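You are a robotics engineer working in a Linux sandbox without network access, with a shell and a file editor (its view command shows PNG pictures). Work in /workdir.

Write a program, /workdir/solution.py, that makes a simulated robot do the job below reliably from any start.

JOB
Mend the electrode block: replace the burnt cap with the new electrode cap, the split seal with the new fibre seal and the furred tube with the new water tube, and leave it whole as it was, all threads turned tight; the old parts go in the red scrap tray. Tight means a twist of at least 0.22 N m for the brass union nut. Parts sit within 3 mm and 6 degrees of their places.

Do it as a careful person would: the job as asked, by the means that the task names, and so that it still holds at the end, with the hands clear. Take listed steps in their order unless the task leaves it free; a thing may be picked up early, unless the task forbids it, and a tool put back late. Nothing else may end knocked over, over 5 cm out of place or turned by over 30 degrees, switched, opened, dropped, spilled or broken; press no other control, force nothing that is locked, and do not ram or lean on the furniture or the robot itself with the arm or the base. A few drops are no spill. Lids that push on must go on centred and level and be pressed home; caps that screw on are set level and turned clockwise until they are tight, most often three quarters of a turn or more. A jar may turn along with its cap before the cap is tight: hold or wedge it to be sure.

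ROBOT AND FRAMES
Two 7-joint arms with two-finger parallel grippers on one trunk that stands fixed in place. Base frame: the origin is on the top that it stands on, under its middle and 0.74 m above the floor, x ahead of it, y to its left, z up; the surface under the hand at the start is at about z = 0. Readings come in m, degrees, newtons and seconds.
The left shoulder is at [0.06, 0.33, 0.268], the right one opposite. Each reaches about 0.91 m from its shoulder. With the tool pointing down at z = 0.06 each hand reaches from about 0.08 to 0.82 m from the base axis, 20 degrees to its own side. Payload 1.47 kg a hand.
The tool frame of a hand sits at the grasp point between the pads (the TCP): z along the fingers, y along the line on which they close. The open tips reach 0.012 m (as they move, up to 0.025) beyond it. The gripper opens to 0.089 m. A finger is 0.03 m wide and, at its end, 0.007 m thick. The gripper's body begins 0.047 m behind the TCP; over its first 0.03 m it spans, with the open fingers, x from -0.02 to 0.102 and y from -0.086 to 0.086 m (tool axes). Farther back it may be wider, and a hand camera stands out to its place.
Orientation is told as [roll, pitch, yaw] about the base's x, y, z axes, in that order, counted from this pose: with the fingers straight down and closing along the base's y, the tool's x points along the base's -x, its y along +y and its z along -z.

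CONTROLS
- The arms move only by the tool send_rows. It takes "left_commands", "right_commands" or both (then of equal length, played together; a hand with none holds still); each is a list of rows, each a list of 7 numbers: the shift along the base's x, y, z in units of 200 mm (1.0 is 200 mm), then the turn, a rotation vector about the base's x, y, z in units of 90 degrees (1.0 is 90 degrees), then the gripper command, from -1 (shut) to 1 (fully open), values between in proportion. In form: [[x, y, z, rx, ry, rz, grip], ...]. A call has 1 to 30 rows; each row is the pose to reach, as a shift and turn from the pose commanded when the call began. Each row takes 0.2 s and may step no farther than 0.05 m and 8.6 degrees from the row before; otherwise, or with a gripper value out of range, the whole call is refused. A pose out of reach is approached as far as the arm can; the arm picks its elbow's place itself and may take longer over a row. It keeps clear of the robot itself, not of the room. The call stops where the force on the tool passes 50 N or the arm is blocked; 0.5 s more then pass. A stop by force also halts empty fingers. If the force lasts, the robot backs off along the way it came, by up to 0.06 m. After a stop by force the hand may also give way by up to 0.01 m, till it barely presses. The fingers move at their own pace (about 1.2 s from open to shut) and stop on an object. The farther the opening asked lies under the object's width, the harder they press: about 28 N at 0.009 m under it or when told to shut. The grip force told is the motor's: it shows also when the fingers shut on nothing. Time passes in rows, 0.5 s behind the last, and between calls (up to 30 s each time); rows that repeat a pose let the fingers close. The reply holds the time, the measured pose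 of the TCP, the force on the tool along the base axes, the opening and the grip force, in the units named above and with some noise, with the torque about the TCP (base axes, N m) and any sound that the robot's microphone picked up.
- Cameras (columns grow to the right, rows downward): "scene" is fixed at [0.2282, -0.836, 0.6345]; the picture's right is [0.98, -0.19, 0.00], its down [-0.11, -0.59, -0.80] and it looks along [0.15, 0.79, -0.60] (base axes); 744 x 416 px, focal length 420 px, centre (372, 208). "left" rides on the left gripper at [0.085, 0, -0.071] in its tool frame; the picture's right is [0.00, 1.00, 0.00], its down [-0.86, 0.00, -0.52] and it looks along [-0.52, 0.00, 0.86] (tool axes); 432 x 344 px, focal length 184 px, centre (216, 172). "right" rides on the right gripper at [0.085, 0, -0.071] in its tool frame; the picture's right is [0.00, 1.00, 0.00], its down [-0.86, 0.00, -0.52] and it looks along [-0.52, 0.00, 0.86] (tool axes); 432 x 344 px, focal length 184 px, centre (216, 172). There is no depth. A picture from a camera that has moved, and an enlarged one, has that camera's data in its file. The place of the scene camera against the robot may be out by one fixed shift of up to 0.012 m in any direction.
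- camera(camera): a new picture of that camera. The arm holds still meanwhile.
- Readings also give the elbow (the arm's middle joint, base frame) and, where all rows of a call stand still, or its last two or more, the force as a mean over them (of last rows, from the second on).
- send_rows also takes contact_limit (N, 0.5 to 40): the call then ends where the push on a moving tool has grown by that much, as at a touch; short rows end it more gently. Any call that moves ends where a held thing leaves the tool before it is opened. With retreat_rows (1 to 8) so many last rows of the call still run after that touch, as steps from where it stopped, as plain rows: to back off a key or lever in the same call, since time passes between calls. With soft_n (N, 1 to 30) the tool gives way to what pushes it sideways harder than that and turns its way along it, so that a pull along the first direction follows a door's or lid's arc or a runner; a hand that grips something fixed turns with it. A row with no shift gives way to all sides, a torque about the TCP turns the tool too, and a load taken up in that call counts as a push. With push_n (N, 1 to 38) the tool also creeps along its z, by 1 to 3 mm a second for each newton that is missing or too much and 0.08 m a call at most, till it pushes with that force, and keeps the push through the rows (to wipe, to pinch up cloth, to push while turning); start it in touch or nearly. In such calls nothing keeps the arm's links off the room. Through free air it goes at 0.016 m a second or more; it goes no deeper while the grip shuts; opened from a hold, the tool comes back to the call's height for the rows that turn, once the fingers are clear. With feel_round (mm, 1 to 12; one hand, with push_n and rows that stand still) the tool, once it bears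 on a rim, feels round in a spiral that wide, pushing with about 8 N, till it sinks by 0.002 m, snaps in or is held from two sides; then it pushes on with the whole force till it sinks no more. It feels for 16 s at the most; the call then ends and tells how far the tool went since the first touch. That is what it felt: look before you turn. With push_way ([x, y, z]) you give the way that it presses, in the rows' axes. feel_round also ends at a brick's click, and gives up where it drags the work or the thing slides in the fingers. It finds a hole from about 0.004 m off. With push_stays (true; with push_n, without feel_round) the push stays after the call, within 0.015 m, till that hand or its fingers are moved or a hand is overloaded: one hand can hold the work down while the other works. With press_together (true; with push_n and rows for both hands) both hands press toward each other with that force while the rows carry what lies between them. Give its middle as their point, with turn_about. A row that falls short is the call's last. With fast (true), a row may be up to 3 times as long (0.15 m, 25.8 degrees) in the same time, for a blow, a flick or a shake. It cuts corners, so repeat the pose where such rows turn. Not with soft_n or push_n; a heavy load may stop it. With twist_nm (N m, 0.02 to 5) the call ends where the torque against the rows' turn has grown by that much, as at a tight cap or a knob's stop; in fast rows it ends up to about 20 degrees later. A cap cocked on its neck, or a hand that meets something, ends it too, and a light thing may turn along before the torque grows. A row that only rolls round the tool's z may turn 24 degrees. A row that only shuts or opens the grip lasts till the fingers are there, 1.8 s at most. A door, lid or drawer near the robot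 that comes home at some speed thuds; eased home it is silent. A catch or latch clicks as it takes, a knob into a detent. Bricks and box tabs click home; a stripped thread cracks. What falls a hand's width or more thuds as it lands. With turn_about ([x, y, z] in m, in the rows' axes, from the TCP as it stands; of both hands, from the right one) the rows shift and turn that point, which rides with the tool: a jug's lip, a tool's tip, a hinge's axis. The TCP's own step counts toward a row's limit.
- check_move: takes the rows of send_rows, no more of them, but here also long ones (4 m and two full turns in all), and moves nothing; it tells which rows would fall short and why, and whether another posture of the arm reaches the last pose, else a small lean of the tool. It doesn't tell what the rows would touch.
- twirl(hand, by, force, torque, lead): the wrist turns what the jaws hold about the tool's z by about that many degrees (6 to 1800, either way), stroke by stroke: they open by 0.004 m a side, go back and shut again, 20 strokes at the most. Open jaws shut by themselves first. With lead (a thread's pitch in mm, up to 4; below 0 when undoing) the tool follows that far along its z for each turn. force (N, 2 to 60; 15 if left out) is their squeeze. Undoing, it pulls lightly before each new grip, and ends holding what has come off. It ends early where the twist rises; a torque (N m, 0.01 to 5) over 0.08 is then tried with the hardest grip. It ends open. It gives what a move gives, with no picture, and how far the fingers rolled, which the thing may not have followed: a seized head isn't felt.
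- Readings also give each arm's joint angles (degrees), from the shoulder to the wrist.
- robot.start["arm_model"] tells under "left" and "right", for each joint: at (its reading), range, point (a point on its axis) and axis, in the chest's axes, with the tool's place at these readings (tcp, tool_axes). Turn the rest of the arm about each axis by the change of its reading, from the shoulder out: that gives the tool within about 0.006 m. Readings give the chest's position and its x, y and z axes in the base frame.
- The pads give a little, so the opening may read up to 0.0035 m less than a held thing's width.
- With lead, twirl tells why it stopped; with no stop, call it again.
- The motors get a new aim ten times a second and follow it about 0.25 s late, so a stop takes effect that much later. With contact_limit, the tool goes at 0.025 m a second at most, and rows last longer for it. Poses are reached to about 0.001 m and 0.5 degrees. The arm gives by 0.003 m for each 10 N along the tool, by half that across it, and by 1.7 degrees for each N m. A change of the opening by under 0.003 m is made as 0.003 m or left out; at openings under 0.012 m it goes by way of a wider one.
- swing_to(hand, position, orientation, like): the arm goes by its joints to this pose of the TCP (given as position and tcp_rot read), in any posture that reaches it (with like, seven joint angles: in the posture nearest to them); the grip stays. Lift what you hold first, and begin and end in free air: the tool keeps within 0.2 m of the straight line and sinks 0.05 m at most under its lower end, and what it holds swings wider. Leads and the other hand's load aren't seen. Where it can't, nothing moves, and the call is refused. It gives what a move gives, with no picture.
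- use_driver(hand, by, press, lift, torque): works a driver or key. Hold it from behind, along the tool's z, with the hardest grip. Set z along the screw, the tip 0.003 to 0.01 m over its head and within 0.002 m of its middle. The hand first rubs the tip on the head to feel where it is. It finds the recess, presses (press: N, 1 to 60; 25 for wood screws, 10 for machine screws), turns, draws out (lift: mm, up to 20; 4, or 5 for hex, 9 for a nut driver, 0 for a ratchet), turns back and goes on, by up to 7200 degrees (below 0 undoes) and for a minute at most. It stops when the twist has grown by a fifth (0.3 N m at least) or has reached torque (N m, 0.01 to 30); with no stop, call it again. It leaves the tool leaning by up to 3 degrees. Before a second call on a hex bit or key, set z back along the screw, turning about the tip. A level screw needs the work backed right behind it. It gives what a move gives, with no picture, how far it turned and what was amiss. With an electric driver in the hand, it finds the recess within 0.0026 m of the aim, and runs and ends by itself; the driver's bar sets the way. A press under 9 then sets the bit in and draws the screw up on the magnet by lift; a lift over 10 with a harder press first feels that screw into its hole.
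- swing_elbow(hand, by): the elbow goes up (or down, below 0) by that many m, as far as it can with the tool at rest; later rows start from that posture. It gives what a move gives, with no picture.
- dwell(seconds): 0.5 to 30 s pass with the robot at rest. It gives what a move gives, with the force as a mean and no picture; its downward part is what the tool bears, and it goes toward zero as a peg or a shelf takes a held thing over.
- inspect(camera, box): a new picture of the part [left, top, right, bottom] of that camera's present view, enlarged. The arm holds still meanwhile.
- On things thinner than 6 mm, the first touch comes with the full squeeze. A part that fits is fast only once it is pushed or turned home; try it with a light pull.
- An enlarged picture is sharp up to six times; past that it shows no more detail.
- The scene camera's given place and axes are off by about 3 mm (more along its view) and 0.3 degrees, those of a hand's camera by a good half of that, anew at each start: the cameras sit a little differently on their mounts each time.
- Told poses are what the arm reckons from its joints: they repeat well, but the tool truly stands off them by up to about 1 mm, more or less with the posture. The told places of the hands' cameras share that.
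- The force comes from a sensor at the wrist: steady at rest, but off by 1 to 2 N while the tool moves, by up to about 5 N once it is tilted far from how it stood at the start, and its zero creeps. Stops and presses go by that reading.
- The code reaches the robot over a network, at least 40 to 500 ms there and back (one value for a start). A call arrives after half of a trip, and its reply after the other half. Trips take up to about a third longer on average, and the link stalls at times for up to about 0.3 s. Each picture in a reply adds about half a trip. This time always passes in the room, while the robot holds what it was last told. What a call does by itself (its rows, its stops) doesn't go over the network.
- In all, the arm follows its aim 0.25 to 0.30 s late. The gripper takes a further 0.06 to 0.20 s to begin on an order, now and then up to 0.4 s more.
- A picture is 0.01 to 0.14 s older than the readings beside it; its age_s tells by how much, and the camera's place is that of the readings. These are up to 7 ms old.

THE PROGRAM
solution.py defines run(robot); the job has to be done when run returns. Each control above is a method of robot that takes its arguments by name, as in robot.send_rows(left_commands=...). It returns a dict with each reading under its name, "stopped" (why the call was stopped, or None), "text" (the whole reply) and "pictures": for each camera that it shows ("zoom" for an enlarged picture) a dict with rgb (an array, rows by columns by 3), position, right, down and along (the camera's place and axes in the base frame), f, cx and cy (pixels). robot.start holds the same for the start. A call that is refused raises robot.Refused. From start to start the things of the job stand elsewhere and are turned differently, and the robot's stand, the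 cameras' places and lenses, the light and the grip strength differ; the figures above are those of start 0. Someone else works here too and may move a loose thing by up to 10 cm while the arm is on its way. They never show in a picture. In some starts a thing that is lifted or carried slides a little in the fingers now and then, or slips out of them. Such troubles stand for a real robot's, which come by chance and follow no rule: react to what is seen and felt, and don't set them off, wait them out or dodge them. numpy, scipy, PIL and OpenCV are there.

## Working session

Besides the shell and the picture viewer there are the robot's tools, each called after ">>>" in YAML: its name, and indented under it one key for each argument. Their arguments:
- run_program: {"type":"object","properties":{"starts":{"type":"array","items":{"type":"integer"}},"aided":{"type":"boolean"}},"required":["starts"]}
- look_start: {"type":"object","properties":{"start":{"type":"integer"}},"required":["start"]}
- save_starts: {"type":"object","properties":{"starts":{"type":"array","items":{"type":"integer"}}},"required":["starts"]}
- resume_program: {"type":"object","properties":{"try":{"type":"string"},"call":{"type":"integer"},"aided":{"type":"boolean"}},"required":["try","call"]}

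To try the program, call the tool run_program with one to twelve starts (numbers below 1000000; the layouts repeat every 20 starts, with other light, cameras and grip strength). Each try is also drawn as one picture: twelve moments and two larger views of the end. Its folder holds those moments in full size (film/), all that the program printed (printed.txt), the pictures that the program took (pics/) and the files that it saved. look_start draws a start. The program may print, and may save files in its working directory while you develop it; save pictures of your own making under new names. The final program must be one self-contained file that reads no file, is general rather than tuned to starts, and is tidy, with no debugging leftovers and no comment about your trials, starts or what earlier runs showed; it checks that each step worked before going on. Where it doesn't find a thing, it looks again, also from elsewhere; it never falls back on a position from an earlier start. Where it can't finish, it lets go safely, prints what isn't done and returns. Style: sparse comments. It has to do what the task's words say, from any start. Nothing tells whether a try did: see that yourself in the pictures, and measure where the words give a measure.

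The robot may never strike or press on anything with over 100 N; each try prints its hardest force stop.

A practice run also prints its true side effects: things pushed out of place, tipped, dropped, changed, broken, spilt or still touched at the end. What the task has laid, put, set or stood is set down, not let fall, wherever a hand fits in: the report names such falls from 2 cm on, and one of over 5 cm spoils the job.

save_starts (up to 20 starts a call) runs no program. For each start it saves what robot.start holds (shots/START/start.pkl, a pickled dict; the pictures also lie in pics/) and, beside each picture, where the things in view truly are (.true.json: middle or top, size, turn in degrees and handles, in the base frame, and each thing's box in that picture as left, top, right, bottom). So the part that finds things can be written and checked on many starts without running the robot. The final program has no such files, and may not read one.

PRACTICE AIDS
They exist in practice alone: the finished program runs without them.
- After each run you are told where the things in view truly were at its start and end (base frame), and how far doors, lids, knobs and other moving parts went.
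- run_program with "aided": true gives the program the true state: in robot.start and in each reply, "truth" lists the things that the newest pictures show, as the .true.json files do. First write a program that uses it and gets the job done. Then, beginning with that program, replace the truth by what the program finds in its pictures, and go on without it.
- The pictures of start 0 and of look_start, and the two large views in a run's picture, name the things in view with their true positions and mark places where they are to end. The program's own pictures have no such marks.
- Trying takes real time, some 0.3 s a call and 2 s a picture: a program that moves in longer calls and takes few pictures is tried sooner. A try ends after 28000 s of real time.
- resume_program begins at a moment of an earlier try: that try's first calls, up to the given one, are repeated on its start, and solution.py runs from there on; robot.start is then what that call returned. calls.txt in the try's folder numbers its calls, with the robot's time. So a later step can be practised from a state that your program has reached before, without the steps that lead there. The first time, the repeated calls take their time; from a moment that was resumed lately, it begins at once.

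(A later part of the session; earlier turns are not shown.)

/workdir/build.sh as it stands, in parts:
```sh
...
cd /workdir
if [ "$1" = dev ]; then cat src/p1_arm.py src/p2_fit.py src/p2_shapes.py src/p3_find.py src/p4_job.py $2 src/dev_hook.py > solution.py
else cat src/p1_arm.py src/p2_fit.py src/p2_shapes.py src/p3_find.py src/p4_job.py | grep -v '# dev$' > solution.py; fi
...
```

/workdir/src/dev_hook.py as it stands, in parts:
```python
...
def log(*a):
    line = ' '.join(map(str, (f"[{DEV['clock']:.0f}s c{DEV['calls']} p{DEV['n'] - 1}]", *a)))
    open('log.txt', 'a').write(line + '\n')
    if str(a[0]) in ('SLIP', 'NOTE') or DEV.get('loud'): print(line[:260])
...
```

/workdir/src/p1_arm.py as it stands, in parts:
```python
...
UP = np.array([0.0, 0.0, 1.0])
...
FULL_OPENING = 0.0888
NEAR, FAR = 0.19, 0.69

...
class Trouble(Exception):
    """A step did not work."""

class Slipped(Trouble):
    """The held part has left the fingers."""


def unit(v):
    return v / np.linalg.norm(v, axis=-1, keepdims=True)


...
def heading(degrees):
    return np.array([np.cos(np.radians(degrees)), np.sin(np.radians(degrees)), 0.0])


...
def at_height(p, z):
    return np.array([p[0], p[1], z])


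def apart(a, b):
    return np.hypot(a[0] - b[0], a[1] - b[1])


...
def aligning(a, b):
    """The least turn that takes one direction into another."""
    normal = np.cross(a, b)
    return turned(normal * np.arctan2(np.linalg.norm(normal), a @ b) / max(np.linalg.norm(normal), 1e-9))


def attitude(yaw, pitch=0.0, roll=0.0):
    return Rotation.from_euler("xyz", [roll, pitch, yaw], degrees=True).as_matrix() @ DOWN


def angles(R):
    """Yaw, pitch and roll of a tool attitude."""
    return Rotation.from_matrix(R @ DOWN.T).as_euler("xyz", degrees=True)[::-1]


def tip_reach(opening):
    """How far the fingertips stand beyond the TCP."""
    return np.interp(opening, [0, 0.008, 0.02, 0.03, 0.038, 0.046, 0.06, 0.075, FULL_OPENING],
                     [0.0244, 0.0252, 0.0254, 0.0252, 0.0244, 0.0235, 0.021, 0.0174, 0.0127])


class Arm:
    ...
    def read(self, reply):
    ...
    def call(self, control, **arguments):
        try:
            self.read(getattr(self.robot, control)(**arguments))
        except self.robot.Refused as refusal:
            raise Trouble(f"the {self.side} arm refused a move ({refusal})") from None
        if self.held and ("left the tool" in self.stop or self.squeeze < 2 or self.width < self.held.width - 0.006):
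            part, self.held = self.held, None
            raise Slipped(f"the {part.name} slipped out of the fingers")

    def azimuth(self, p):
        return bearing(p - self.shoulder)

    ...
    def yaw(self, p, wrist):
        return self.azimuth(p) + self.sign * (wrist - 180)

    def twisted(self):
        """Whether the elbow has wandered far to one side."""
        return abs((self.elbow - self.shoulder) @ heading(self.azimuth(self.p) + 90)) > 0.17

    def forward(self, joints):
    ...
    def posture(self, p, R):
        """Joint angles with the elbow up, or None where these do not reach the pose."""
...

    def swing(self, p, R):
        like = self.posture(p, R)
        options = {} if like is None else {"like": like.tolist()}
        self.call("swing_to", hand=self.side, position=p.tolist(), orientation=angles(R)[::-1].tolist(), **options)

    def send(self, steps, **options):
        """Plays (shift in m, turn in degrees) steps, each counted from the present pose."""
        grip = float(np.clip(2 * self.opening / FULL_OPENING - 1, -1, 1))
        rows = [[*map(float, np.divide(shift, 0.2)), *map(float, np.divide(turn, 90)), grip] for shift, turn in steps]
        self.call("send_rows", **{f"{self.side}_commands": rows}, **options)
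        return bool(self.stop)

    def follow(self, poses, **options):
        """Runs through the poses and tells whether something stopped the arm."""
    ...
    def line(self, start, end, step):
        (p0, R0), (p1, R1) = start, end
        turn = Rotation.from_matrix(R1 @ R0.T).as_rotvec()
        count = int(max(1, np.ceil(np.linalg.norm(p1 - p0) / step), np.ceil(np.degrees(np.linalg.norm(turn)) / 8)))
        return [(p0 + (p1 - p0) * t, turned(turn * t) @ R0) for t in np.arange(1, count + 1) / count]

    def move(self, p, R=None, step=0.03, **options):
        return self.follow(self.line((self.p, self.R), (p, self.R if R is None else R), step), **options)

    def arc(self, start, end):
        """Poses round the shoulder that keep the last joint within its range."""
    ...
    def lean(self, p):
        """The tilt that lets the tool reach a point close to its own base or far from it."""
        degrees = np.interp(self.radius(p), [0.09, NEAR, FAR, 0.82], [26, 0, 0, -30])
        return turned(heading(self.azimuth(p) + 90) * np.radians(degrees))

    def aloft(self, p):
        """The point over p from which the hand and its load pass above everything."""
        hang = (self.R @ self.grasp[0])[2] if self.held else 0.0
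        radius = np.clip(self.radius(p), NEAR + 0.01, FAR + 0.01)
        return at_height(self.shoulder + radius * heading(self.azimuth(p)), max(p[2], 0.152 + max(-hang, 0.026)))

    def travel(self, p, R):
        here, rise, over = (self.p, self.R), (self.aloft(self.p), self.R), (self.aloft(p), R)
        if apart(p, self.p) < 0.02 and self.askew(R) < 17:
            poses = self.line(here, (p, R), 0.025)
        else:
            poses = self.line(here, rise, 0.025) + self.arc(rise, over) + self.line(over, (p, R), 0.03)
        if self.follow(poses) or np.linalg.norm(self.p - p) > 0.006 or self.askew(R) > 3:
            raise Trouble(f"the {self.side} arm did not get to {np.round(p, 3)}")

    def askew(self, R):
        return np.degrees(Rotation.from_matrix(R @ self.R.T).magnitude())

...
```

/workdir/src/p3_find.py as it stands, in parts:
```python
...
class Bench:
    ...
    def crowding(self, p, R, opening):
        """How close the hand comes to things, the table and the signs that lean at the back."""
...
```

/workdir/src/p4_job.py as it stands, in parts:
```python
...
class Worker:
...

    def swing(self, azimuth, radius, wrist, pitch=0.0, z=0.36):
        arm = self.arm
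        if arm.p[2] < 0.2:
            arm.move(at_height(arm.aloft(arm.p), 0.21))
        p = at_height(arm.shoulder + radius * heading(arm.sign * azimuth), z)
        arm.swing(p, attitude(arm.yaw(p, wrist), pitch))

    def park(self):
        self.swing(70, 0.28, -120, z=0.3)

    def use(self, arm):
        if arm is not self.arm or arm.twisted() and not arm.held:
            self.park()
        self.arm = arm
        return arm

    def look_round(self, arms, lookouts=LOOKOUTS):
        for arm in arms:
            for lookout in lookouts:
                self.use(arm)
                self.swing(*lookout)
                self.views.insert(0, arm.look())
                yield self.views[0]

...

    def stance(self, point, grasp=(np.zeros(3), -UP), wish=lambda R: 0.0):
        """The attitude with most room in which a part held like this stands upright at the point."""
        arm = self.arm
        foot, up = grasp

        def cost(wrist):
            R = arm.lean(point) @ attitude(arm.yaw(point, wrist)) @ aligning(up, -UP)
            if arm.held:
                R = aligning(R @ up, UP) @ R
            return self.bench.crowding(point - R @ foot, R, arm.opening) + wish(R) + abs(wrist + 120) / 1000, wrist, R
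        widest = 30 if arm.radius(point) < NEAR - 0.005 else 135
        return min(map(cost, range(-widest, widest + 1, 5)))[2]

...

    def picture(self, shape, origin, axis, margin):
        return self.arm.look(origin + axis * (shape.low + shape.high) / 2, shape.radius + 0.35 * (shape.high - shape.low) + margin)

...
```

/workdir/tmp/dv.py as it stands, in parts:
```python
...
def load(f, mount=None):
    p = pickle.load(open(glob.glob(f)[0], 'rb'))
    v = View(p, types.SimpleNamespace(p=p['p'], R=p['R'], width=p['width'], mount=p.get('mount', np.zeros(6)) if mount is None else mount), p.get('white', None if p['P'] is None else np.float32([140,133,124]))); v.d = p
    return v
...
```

View /workdir/tmp/a.png

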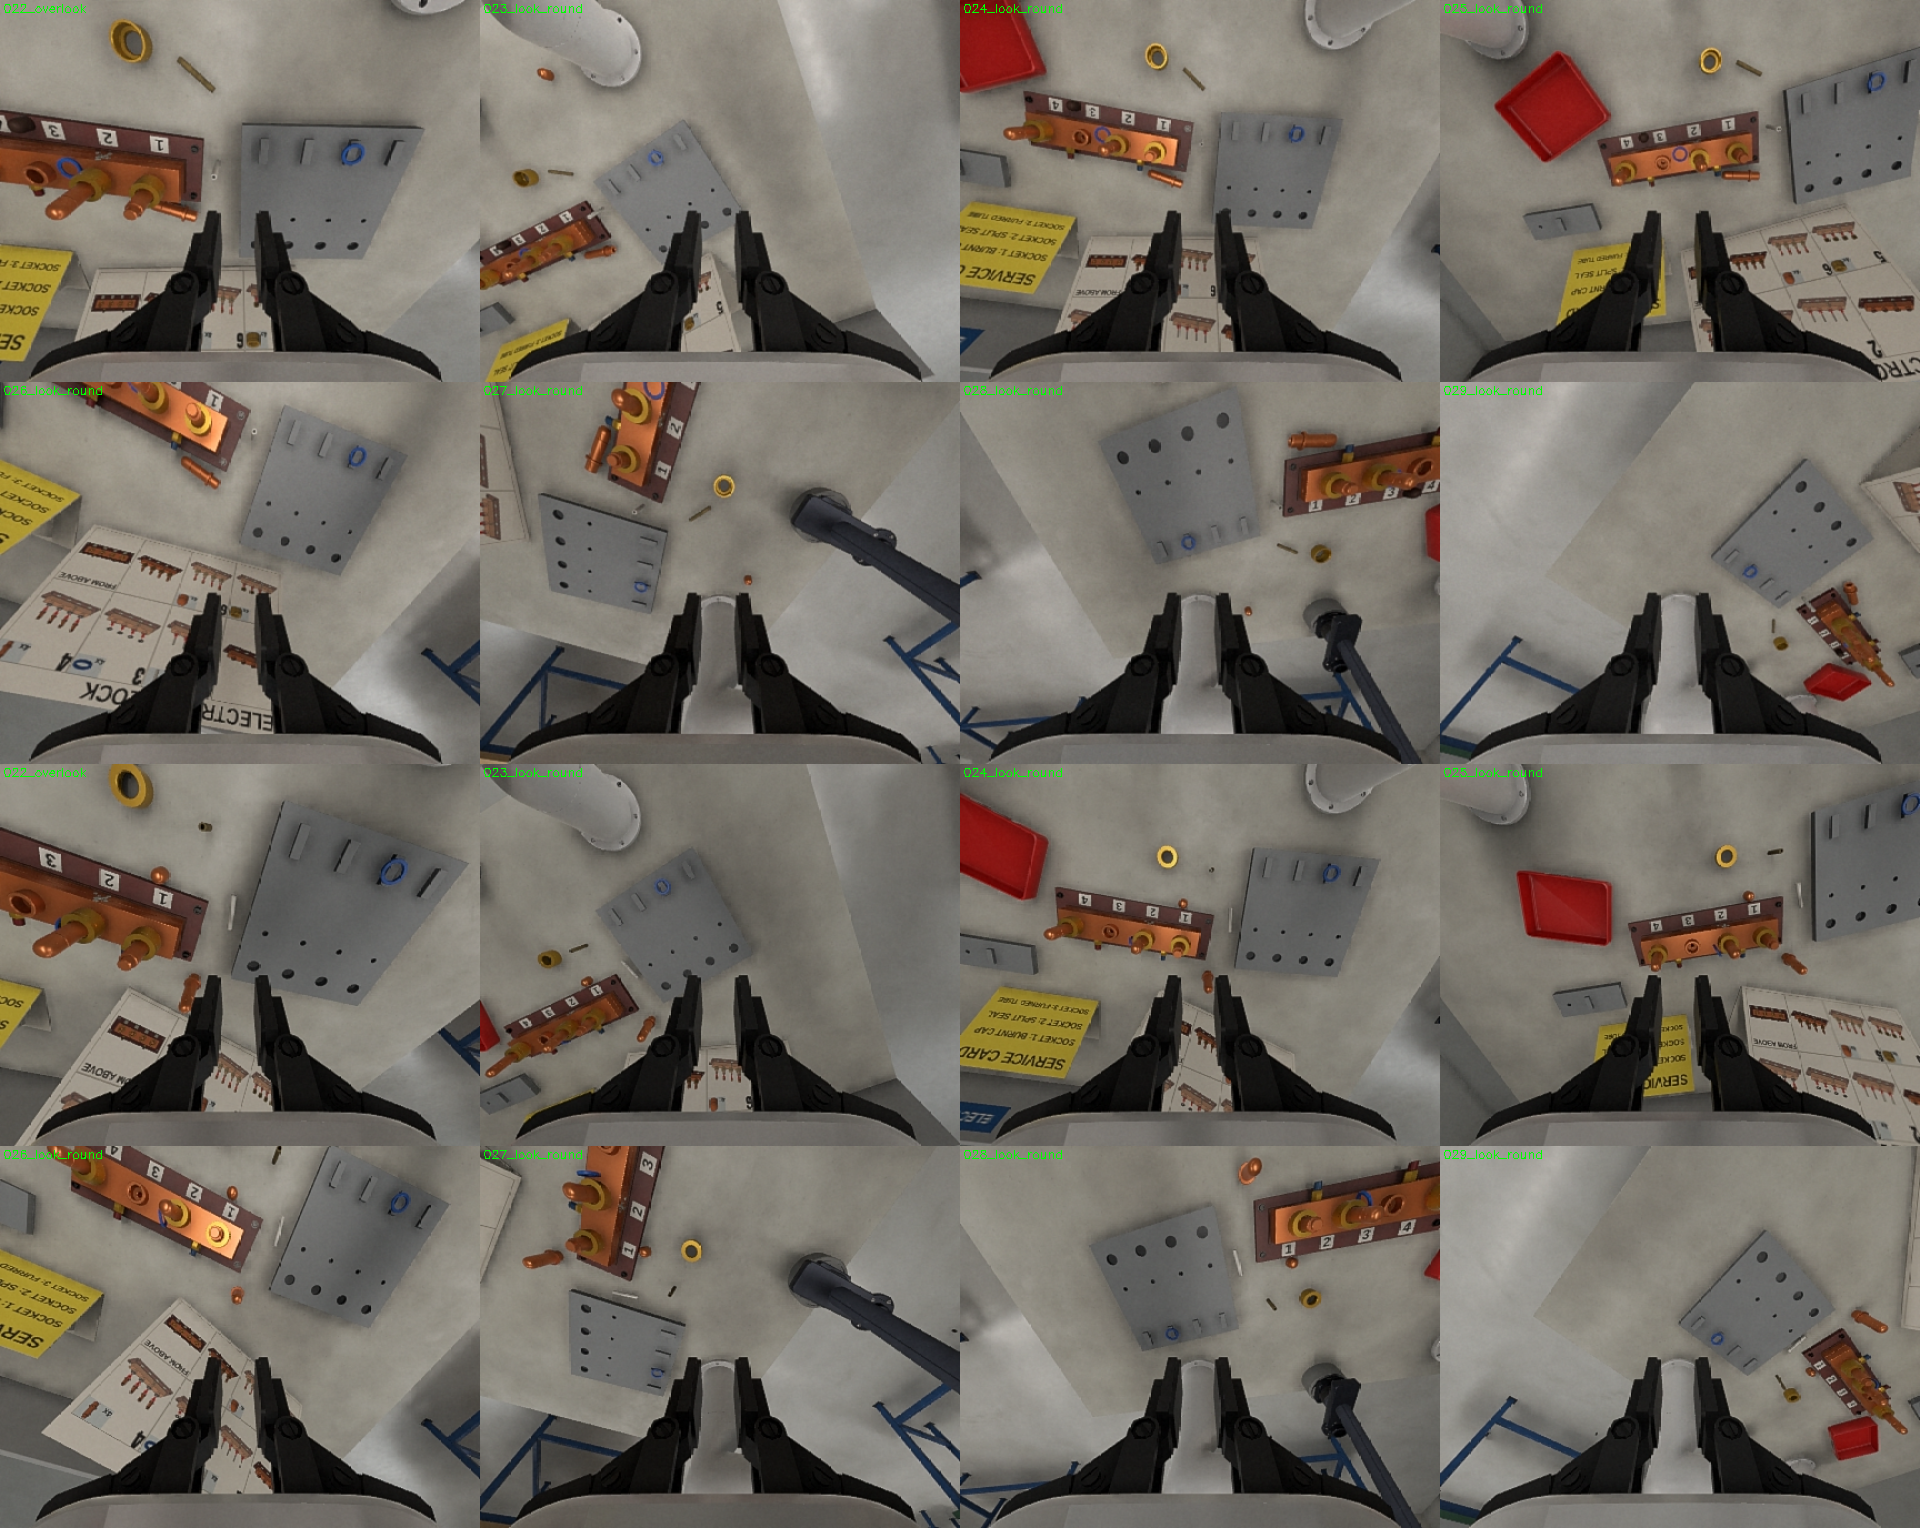

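```bash
cd /workdir && cp -r src keep/src_v2
python - <<'E'
import re
s=open('src/p1_arm.py').read()
s=s.replace("NEAR, FAR = 0.19, 0.69","NEAR, FAR = 0.225, 0.69")
s=s.replace('''class Slipped(Trouble):
    """The held part has left the fingers."""''','''class Slipped(Trouble):
    """The fingers have lost their hold on the part."""''')
s=s.replace('''        if self.held and ("left the tool" in self.stop or self.squeeze < 2 or self.width < self.held.width - 0.006):
            part, self.held = self.held, None
            raise Slipped(f"the {part.name} slipped out of the fingers")
''','''        if self.held and ("left the tool" in self.stop or not self.grips(self.held)):
            part, self.held = self.held, None
            raise Slipped(f"the {part.name} slipped")

    def grips(self, part):
        return self.squeeze > 2 and -0.005 < self.width - part.width < 0.002
''')
s=s.replace('''    def twisted(self):
        """Whether the elbow has wandered far to one side."""
        return abs((self.elbow - self.shoulder) @ heading(self.azimuth(self.p) + 90)) > 0.17
''','''    def straighten(self, within=0.1):
        """Raises an elbow that has wandered to one side, where it would meet the trunk."""
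        if abs((self.elbow - self.shoulder) @ heading(self.azimuth(self.p) + 90)) > within:
            self.call("swing_elbow", hand=self.side, by=0.2)
''')
s=s.replace('''    def swing(self, p, R):
        like = self.posture(p, R)
        options = {} if like is None else {"like": like.tolist()}
        self.call("swing_to", hand=self.side, position=p.tolist(), orientation=angles(R)[::-1].tolist(), **options)
''','''    def swing(self, p, R):
        """Goes by the joints to a pose high over the bench, in stages if it is far round, and ends with the elbow up."""
        if self.p[2] < 0.2:
            self.move(at_height(self.aloft(self.p), 0.22))
        poses = self.arc((self.p, self.R), (p, R))
        stages = int(abs(self.azimuth(p) - self.azimuth(self.p)) / 100) + 1
        for stage in range(1, stages + 1):
            p, R = poses[len(poses) * stage // stages - 1]
            like = self.posture(p, R)
            options = {} if like is None else {"like": like.tolist()}
            self.call("swing_to", hand=self.side, position=p.tolist(), orientation=angles(R)[::-1].tolist(), **options)
''')
s=s.replace("[0.09, NEAR, FAR, 0.82], [26, 0, 0, -30]","[0.09, NEAR, FAR, 0.82], [30, 0, 0, -30]")
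s=s.replace('''        hang = (self.R @ self.grasp[0])[2] if self.held else 0.0
        radius = np.clip(self.radius(p), NEAR + 0.01, FAR + 0.01)
        return at_height(self.shoulder + radius * heading(self.azimuth(p)), max(p[2], 0.152 + max(-hang, 0.026)))
''','''        hang = self.rest()[0][2] if self.held else 0.0
        radius = np.clip(self.radius(p), NEAR - 0.025, FAR + 0.01)
        return at_height(self.shoulder + radius * heading(self.azimuth(p)), max(p[2], 0.152 + max(hang, 0.026)))

    def rest(self):
        """In the tool's frame: the point on which the held part would be set down, and the way that is then up."""
        (origin, axis), shape = self.grasp, self.held.shape
        if abs(axis[2]) > 0.71:
            return (origin, axis) if axis[2] < 0 else (origin + axis * shape.high, -axis)
        up = unit(axis * axis[2] - UP)
        return origin + axis * shape.high / 2 - up * shape.radius, up
''')
s=s.replace('''        here, rise, over = (self.p, self.R), (self.aloft(self.p), self.R), (self.aloft(p), R)
        if apart(p, self.p) < 0.02 and self.askew(R) < 17:
            poses = self.line(here, (p, R), 0.025)
        else:
            poses = self.line(here, rise, 0.025) + self.arc(rise, over) + self.line(over, (p, R), 0.03)
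        if self.follow(poses) or np.linalg.norm(self.p - p) > 0.006 or self.askew(R) > 3:
            raise Trouble(f"the {self.side} arm did not get to {np.round(p, 3)}")
''','''        """Goes to the pose over the top of everything."""
        here, rise, over = (self.p, self.R), (self.aloft(self.p), self.R), (self.aloft(p), R)
        if apart(p, self.p) < 0.02 and self.askew(R) < 17:
            stopped = self.move(p, R, 0.025)
        elif not self.held and self.p[2] > 0.25 and abs(self.azimuth(p) - self.azimuth(self.p)) > 45:
            stopped = self.swing_down(p, R)
        else:
            self.straighten()
            stopped = self.follow(self.line(here, rise, 0.025) + self.arc(rise, over) + self.line(over, (p, R), 0.03))
        if not stopped and not self.at(p, R):
            log('NOTE', 'short', self.p * 1000, p * 1000, self.joints)  # dev
            stopped = self.swing_down(p, R)
        if stopped or not self.at(p, R):
            raise Trouble(f"the {self.side} arm did not get to {np.round(p, 3)}")
        self.straighten()

    def swing_down(self, p, R):
        over = self.aloft(p)
        self.swing(over + UP * max(0.23 - over[2], 0.04 if self.held else 0), R)
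        return self.follow(self.line((self.p, self.R), (over, R), 0.03) + self.line((over, R), (p, R), 0.03))

    def at(self, p, R):
        return np.linalg.norm(self.p - p) < 0.006 and self.askew(R) < 3
''')
open('src/p1_arm.py','w').write(s)
E
sed -n 1,12p runs/025_start26/calls.txt; grep -c . runs/025_start29/calls.txt; cat runs/025_start29/log.txt | cut -c1-200
```

```text
1 2.8 s swing_to
2 9.0 s swing_to
3 9.1 s camera
4 15.6 s swing_to
5 15.7 s camera
6 18.5 s swing_to
7 24.5 s swing_to
8 24.6 s camera
9 31.0 s swing_to
10 31.1 s camera
11 37.8 s send_rows
12 38.6 s send_rows
340
[32s c10 p3] bench [399.96 101.93   0.  ] [475.47 451.26  18.  ] [455.76 318.56  18.  ] [ 342.96 -322.08   32.  ]
[48s c19 p7] calibrate right [400.87 105.17  -0.06] [ 1.41  1.51 -2.81] [-0.02 -0.09  0.06] 0.61
[55s c21 p8] locate right [400.59 104.97 106.01] off [-0.29 -0.19  0.01] q 0.78
[55s c21 p8]    colour burnt cap 1.0
[64s c28 p8] grip burnt cap 0.0197 28.0
[65s c29 p8] send_rows ['heard: pop']
[78s c33 p9] lower burnt cap True [ 1.42 -0.08 -0.09]
[78s c34 p10] red 1.0 [ 364.84 -319.54    4.  ]
[98s c46 p14] calibrate left [399.83  35.35   0.04] [0.46 2.22 1.52] [-0.01 -0.18 -0.06] 0.63
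[104s c50 p16] locate left [399.53 105.05  -1.3 ] off [-1.23 -0.29 -1.3 ] q 0.55
[111s c54 p18] locate left [546.9  -95.6   -0.11] off [ 0.41 -0.49 -0.11] q 0.77
[111s c54 p18]    colour new cap 0.99
[115s c57 p18] grip new cap 0.0197 28.3
[121s c60 p19] regard new cap was [ 0.24 -0.   27.71] [-0.4 -0. ] seen [-0.09  0.   29.34] [ 0.42 -0.03] q [0.9  0.85 0.43 0.44 0.82 0.78]
[126s c65 p19] insert new cap None [0.08 0.17 6.67]
[128s c66 p19] insert new cap {'force': 8, 'soft_n': 1} [0.85 0.03 0.87]
[137s c70 p19] send_rows ['heard: snap']
[137s c70 p19] press [-0.2 -1.1 19.2] [-1.43  1.05  1.2 ]
[139s c73 p20] locate left [400.45 105.79 104.74] off [0.92 0.74 0.04] q 0.75
[139s c73 p20]    colour new cap 0.99
[142s c75 p21] locate left [532.44 281.14  18.07] off [0.99 0.95 0.07] q 1.0
[150s c79 p23] locate left [399.6   35.08  -0.77] off [-0.24 -0.28 -0.77] q 0.57
[152s c81 p24] locate left [400.02  35.53  53.19] off [ 0.42  0.45 -0.05] q 0.51
[152s c81 p24]    colour nut 0.66
[161s c85 p24] undo 0 [-1.8  1.  -0.1] [-0.14 -0.26  0.04] 0.038 [ -7.8  13.3  48.7 131.7 -14.6  40.3 128. ]
[170s c88 p24] undo 1 [ 2.2  1.3 -1. ] [-0.1  -0.06 -0.01] 0.038 [ -1.9  11.7  43.1 131.7 -13.   40.4 149.7]
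[179s c90 p24] undo 2 [0.5 1.  0.3] [-0.1  -0.01 -0.03] 0.0371 [ -4.9  11.9  46.1 131.7 -13.6  40.5 150.2]
[188s c93 p24] undo 3 [-0.5 -0.5 -1.3] [-0.02 -0.05  0.01] 0.038 [ -3.1  11.5  44.3 131.3 -12.2  41.2 148.9]
[202s c97 p24] lower nut True [-0.31 -0.14 -1.5 ]
[206s c100 p25] locate left [399.73  35.11  47.11] off [ 0.14  0.03 -0.12] q 0.62
[206s c100 p25]    colour shank 1.0
[214s c105 p25] grip shank 0.0197 27.7
[220s c108 p26] regard shank was [ 0.5  -0.   60.49] [-0.1  0. ] seen [ 0.84  0.86 61.88] [-0.63  0.23] q [0.56 0.51 0.32 0.25 0.47 0.43]
[226s c113 p26] insert shank None [ 0.36 -0.06  9.12]
[228s c114 p26] insert shank {'force': 8, 'soft_n': 1} [-0.79  0.37 -2.18]
[241s c119 p27] worn? split seal 0.8142857142857143 0.0
[242s c121 p28] locate right [400.66  35.04  61.17] off [ 1.06 -0.04 -0.07] q 0.68
[242s c121 p28]    colour split seal 0.89
[246s c124 p28] grip split seal 0.0287 9.8
[260s c129 p29] lower split seal True [ 0.69 -0.46  0.87]
[260s c130 p30] red 1.0 [ 363.54 -364.6     4.  ]
[275s c138 p32] locate left [322.02 337.18  25.55] off [-0.38 -0.57 -0.45] q 0.57
[275s c138 p32]    colour seal 1.0
[280s c141 p32] grip seal 0.0296 10.8
[288s c144 p33] regard seal was [-0.05 -0.   24.65] [0.5 0. ] seen [-0.6   0.01 25.44] [0.51 0.12] q [0.78 0.73 0.73 0.15 0.73 0.66]
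[293s c147 p33] insert seal None [-0.04 -0.02 -0.68]
[294s c148 p33] worn? furred tube 0.0 0.8839285714285714
[296s c150 p34] locate left [399.66  35.01  29.28] off [ 0.06 -0.07  0.04] q 0.92
[296s c150 p34]    colour tube 1.0
[297s c152 p35] locate left [399.53  35.53  60.88] off [-0.07  0.45 -0.35] q 0.6
[297s c152 p35]    colour seal 0.91
[300s c154 p36] locate left [532.57 281.12   5.84] off [ 0.13 -0.02 -0.16] q 0.51
[300s c154 p36]    colour shank 0.98
[306s c157 p36] grip shank 0.0197 27.9
[312s c160 p37] regard shank was [ 0.09  0.   60.06] [-0.1  0. ] seen [ 0.31  0.15 60.85] [-0.41 -0.06] q [0.58 0.53 0.31 0.31 0.5  0.45]
[317s c162 p37] insert shank None [ 0.46  0.1  -0.29]
[321s c165 p38] locate left [279.43  39.63  -0.39] off [-0.57 -0.37 -0.39] q 0.62
[321s c165 p38]    colour nut 0.87
[327s c169 p38] grip nut 0.038 26.9
[332s c172 p39] regard nut was [ 0.05  0.   32.79] [0. 0.] seen [-1.01  0.29 33.81] [ 0.34 -0.16] q [0.84 0.8  0.11 0.13 0.78 0.73]
[341s c176 p39] insert nut None [-0.   -0.09  3.16]
[344s c177 p39] insert nut {'force': 8, 'soft_n': 1} [ 0.73  0.67 -1.13]
[355s c183 p39] screw 0 False -142.9 [ 2.4  0.6 -0.1] [-0.01 -0.03  0.  ] 0.0377 11.1
[365s c187 p39] screw 1 False -150.7 [ 0.  -0.3  0.8] [-0.07 -0.11  0.03] 0.0371 10.7
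[377s c191 p39] screw 2 False -151.3 [-3.4  3.4  3.9] [0.07 0.06 0.04] 0.0371 10.8
[388s c195 p39] screw 3 True -60.2 [-1.  -0.1  0. ] [ 0.03  0.1  -0.03] 0.0377 13.2
[396s c204 p39] twists [0.   0.   0.07 0.05 0.1  0.15 0.17 0.2  0.38 0.32]
[399s c207 p40] locate left [399.78  35.27  53.07] off [ 0.18  0.2  -0.17] q 0.52
[399s c207 p40]    colour nut 0.65
[408s c211 p42] locate left [399.65 -34.79  -0.9 ] off [ 0.74 -0.15 -0.9 ] q 0.6
[410s c213 p43] locate left [399.91 -34.72  53.09] off [ 0.26  0.07 -0.01] q 0.5
[410s c213 p43]    colour nut 0.66
[419s c217 p43] undo 0 [-0.9  0.4  0. ] [-0.09 -0.24  0.03] 0.0377 [ 27.5  17.5  20.1 121.1  -8.4  42.5 135. ]
[428s c220 p43] undo 1 [ 2.   1.4 -0.4] [-0.03 -0.05 -0.02] 0.0377 [ 29.6  17.1  18.  121.   -7.8  42.7 149.8]
[436s c222 p43] undo 2 [ 1.   1.7 -0.1] [-0.01 -0.12  0.03] 0.0371 [ 30.   16.7  17.7 121.3  -7.8  42.5 150. ]
[445s c225 p43] undo 3 [ 0.3  1.  -0.8] [-0.11 -0.04  0.01] 0.038 [ 29.2  16.9  18.6 120.6  -8.2  43.9 150.2]
[459s c229 p43] lower nut True [ 0.96  0.6  -0.7 ]
[464s c232 p44] locate left [399.78 -34.73  46.97] off [ 0.13  0.06 -0.13] q 0.51
[464s c232 p44]    colour shank 1.0
[469s c235 p44] grip shank 0.0197 28.2
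[475s c238 p45] regard shank was [ 0.39  0.   60.23] [0.3 0. ] seen [ 0.45  0.27 60.69] [-0.24  0.09] q [0.65 0.6  0.33 0.34 0.56 0.49]
[480s c241 p45] insert shank None [ 0.5  -0.09 -1.19]
[492s c246 p46] worn? split seal 0.0024875621890547263 0.8059701492537313
[492s c246 p46] worn? furred tube 0.7767857142857143 0.026785714285714284
[493s c248 p47] locate right [400.95 -35.15  29.14] off [ 1.3  -0.36  0.05] q 1.0
[493s c248 p47]    colour furred tube 0.95
[499s c252 p47] grip furred tube 0.0075 28.0
[514s c257 p48] NOTE lowered furred tube True [ 0.43  0.65 -2.75]
[514s c257 p48] lower furred tube True [ 0.43  0.65 -2.75]
[514s c258 p49] red 1.0 [ 339.68 -283.39    4.  ]
[525s c263 p50] locate left [456.08 318.88   6.02] off [0.32 0.33 0.02] q 0.8
[525s c263 p50]    colour tube 1.0
[530s c266 p50] grip tube 0.0081 28.4
[536s c269 p51] regard tube was [-0.49 -0.   62.68] [0. 0.] seen [-1.24  0.4  63.92] [ 0.84 -0.01] q [0.75 0.7  0.56 0.47 0.64 0.69]
[541s c271 p51] insert tube None [ 0.6   0.89 -0.03]
[545s c274 p52] locate left [399.86 -34.33  29.14] off [0.2  0.46 0.04] q 0.97
[545s c274 p52]    colour tube 1.0
[546s c276 p53] locate left [400.34 -34.39  60.75] off [ 0.69  0.4  -0.35] q 0.59
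[546s c276 p53]    colour seal 0.91
[550s c278 p54] locate left [532.88 281.05   5.84] off [ 0.44 -0.09 -0.16] q 0.48
[550s c278 p54]    colour shank 0.99
[558s c284 p54] grip shank 0.0197 28.1
[564s c287 p55] regard shank was [ 0.1   0.   60.36] [-0.1 -0. ] seen [ 0.22  0.15 61.52] [-0.55 -0.1 ] q [0.61 0.56 0.29 0.31 0.53 0.47]
[572s c291 p55] insert shank None [-0.06  0.05 -0.32]
[576s c294 p56] locate left [281.24 -29.14  -0.37] off [ 1.24  0.86 -0.37] q 0.65
[576s c294 p56]    colour nut 0.88
[580s c297 p56] grip nut 0.0377 27.5
[585s c300 p57] regard nut was [-0.22 -0.   32.17] [-0.2  0. ] seen [-1.2  0.2 33. ] [ 0.27 -0.14] q [0.86 0.81 0.16 0.1  0.78 0.74]
[595s c305 p57] insert nut None [ 0.38  0.2  -0.71]
[606s c310 p57] screw 0 False -143.0 [1.9 2.3 0.2] [-0.04 -0.09  0.05] 0.0377 11.4
[617s c315 p57] screw 1 False -149.8 [-0.6  1.   0.1] [-0.08  0.02  0.04] 0.0371 10.0
[630s c322 p57] screw 2 False -150.6 [-0.2  0.8 -0.7] [-0.12  0.05  0.03] 0.0377 11.9
[639s c326 p57] screw 3 True -54.9 [ 0.2 -1.5 -0.2] [-0.03  0.03 -0.07] 0.0377 11.1
[648s c335 p57] twists [0.   0.   0.09 0.17 0.19 0.17 0.22 0.28 0.31 0.42]
[650s c338 p58] locate left [399.79 -34.87  53.06] off [ 0.14 -0.08 -0.04] q 0.49
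[650s c338 p58]    colour nut 0.65
```

```bash
cd /workdir && python - <<'E'
s=open('src/p4_job.py').read()
old=s[s.index("    def swing(self, azimuth"):s.index("    def look_round")]
s=s.replace(old,'''    def swing(self, azimuth, radius, wrist, pitch=0.0, z=0.36):
        arm = self.arm
        p = at_height(arm.shoulder + radius * heading(arm.sign * azimuth), z)
        arm.swing(p, attitude(arm.yaw(p, wrist), pitch))

    def park(self):
        self.swing(70, 0.28, -120, z=0.3)

    def use(self, arm):
        if arm is not self.arm:
            self.park()
        self.arm = arm
        return arm

''')
old=s[s.index("    def stance("):s.index("    def picture(")]
s=s.replace(old,'''    def stance(self, point, foot, up, wish=lambda R: 0.0):
        """The attitude with most room in which the tool's point foot is at the point, and its way up points up."""
        arm = self.arm

        def cost(wrist):
            R = arm.lean(point) @ attitude(arm.yaw(point, wrist)) @ aligning(up, -UP)
            if not arm.held:
                R = aligning(R[:, 1], unit(R[:, 1] * [1, 1, 0])) @ R
            strain = abs(wrist + 120) / 1000 + max(abs(wrist) - 135, 0) / 50
            return self.bench.crowding(point - R @ foot, R, arm.opening) + wish(R) + strain, wrist, R
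        widest = 30 if arm.radius(point) < NEAR - 0.02 and not arm.held else 160
        return min(map(cost, range(-widest, widest + 1, 5)))[2]

    def hover(self, tips, width, wish=lambda R: 0.0):
        """Holds the open hand a little short of where its fingertips are to go."""
        arm = self.arm
        arm.opening = width + 0.016
        R = self.stance(tips, UP * tip_reach(width), -UP, wish)
        arm.travel(tips - R[:, 2] * (tip_reach(width) + 0.06), R)
        return R

''')
open('src/p4_job.py','w').write(s)
E
python - <<'E'
import json,glob
for n in range(20):
    T={}
    for f in glob.glob(f'/workdir/shots/{n}/pics/*.true.json'):
        d=json.load(open(f)); d=d if isinstance(d,list) else d.get('things',d)
        for x in d:
            if any(k in x['name'] for k in ('leaflet','card','board','sheet')): T[x['name']]=(x.get('centre',x.get('top')),x['size'],x['yaw'])
    print(n,T)
E
python -c "
import pickle; G=pickle.load(open('/workdir/tmp/G.pkl','rb')); print(type(G)); print(G[0])"
```

```text
0 {}
1 {}
2 {}
3 {}
4 {}
5 {}
6 {}
7 {}
8 {}
9 {}
10 {}
11 {}
12 {}
13 {}
14 {}
15 {}
16 {}
17 {}
18 {}
19 {}
<class 'dict'>
{'fibre seal': (array([0.266, 0.318, 0.028]), -116.0), 'water tube': (array([0.35 , 0.211, 0.032]), -116.0), 'electrode cap': (array([0.211, 0.051, 0.011]), -7.0), 'burnt cap': (array([0.35 , 0.005, 0.117]), -90.0), 'scrap tray': (array([ 0.257, -0.368,  0.004]), -117.0)}
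```

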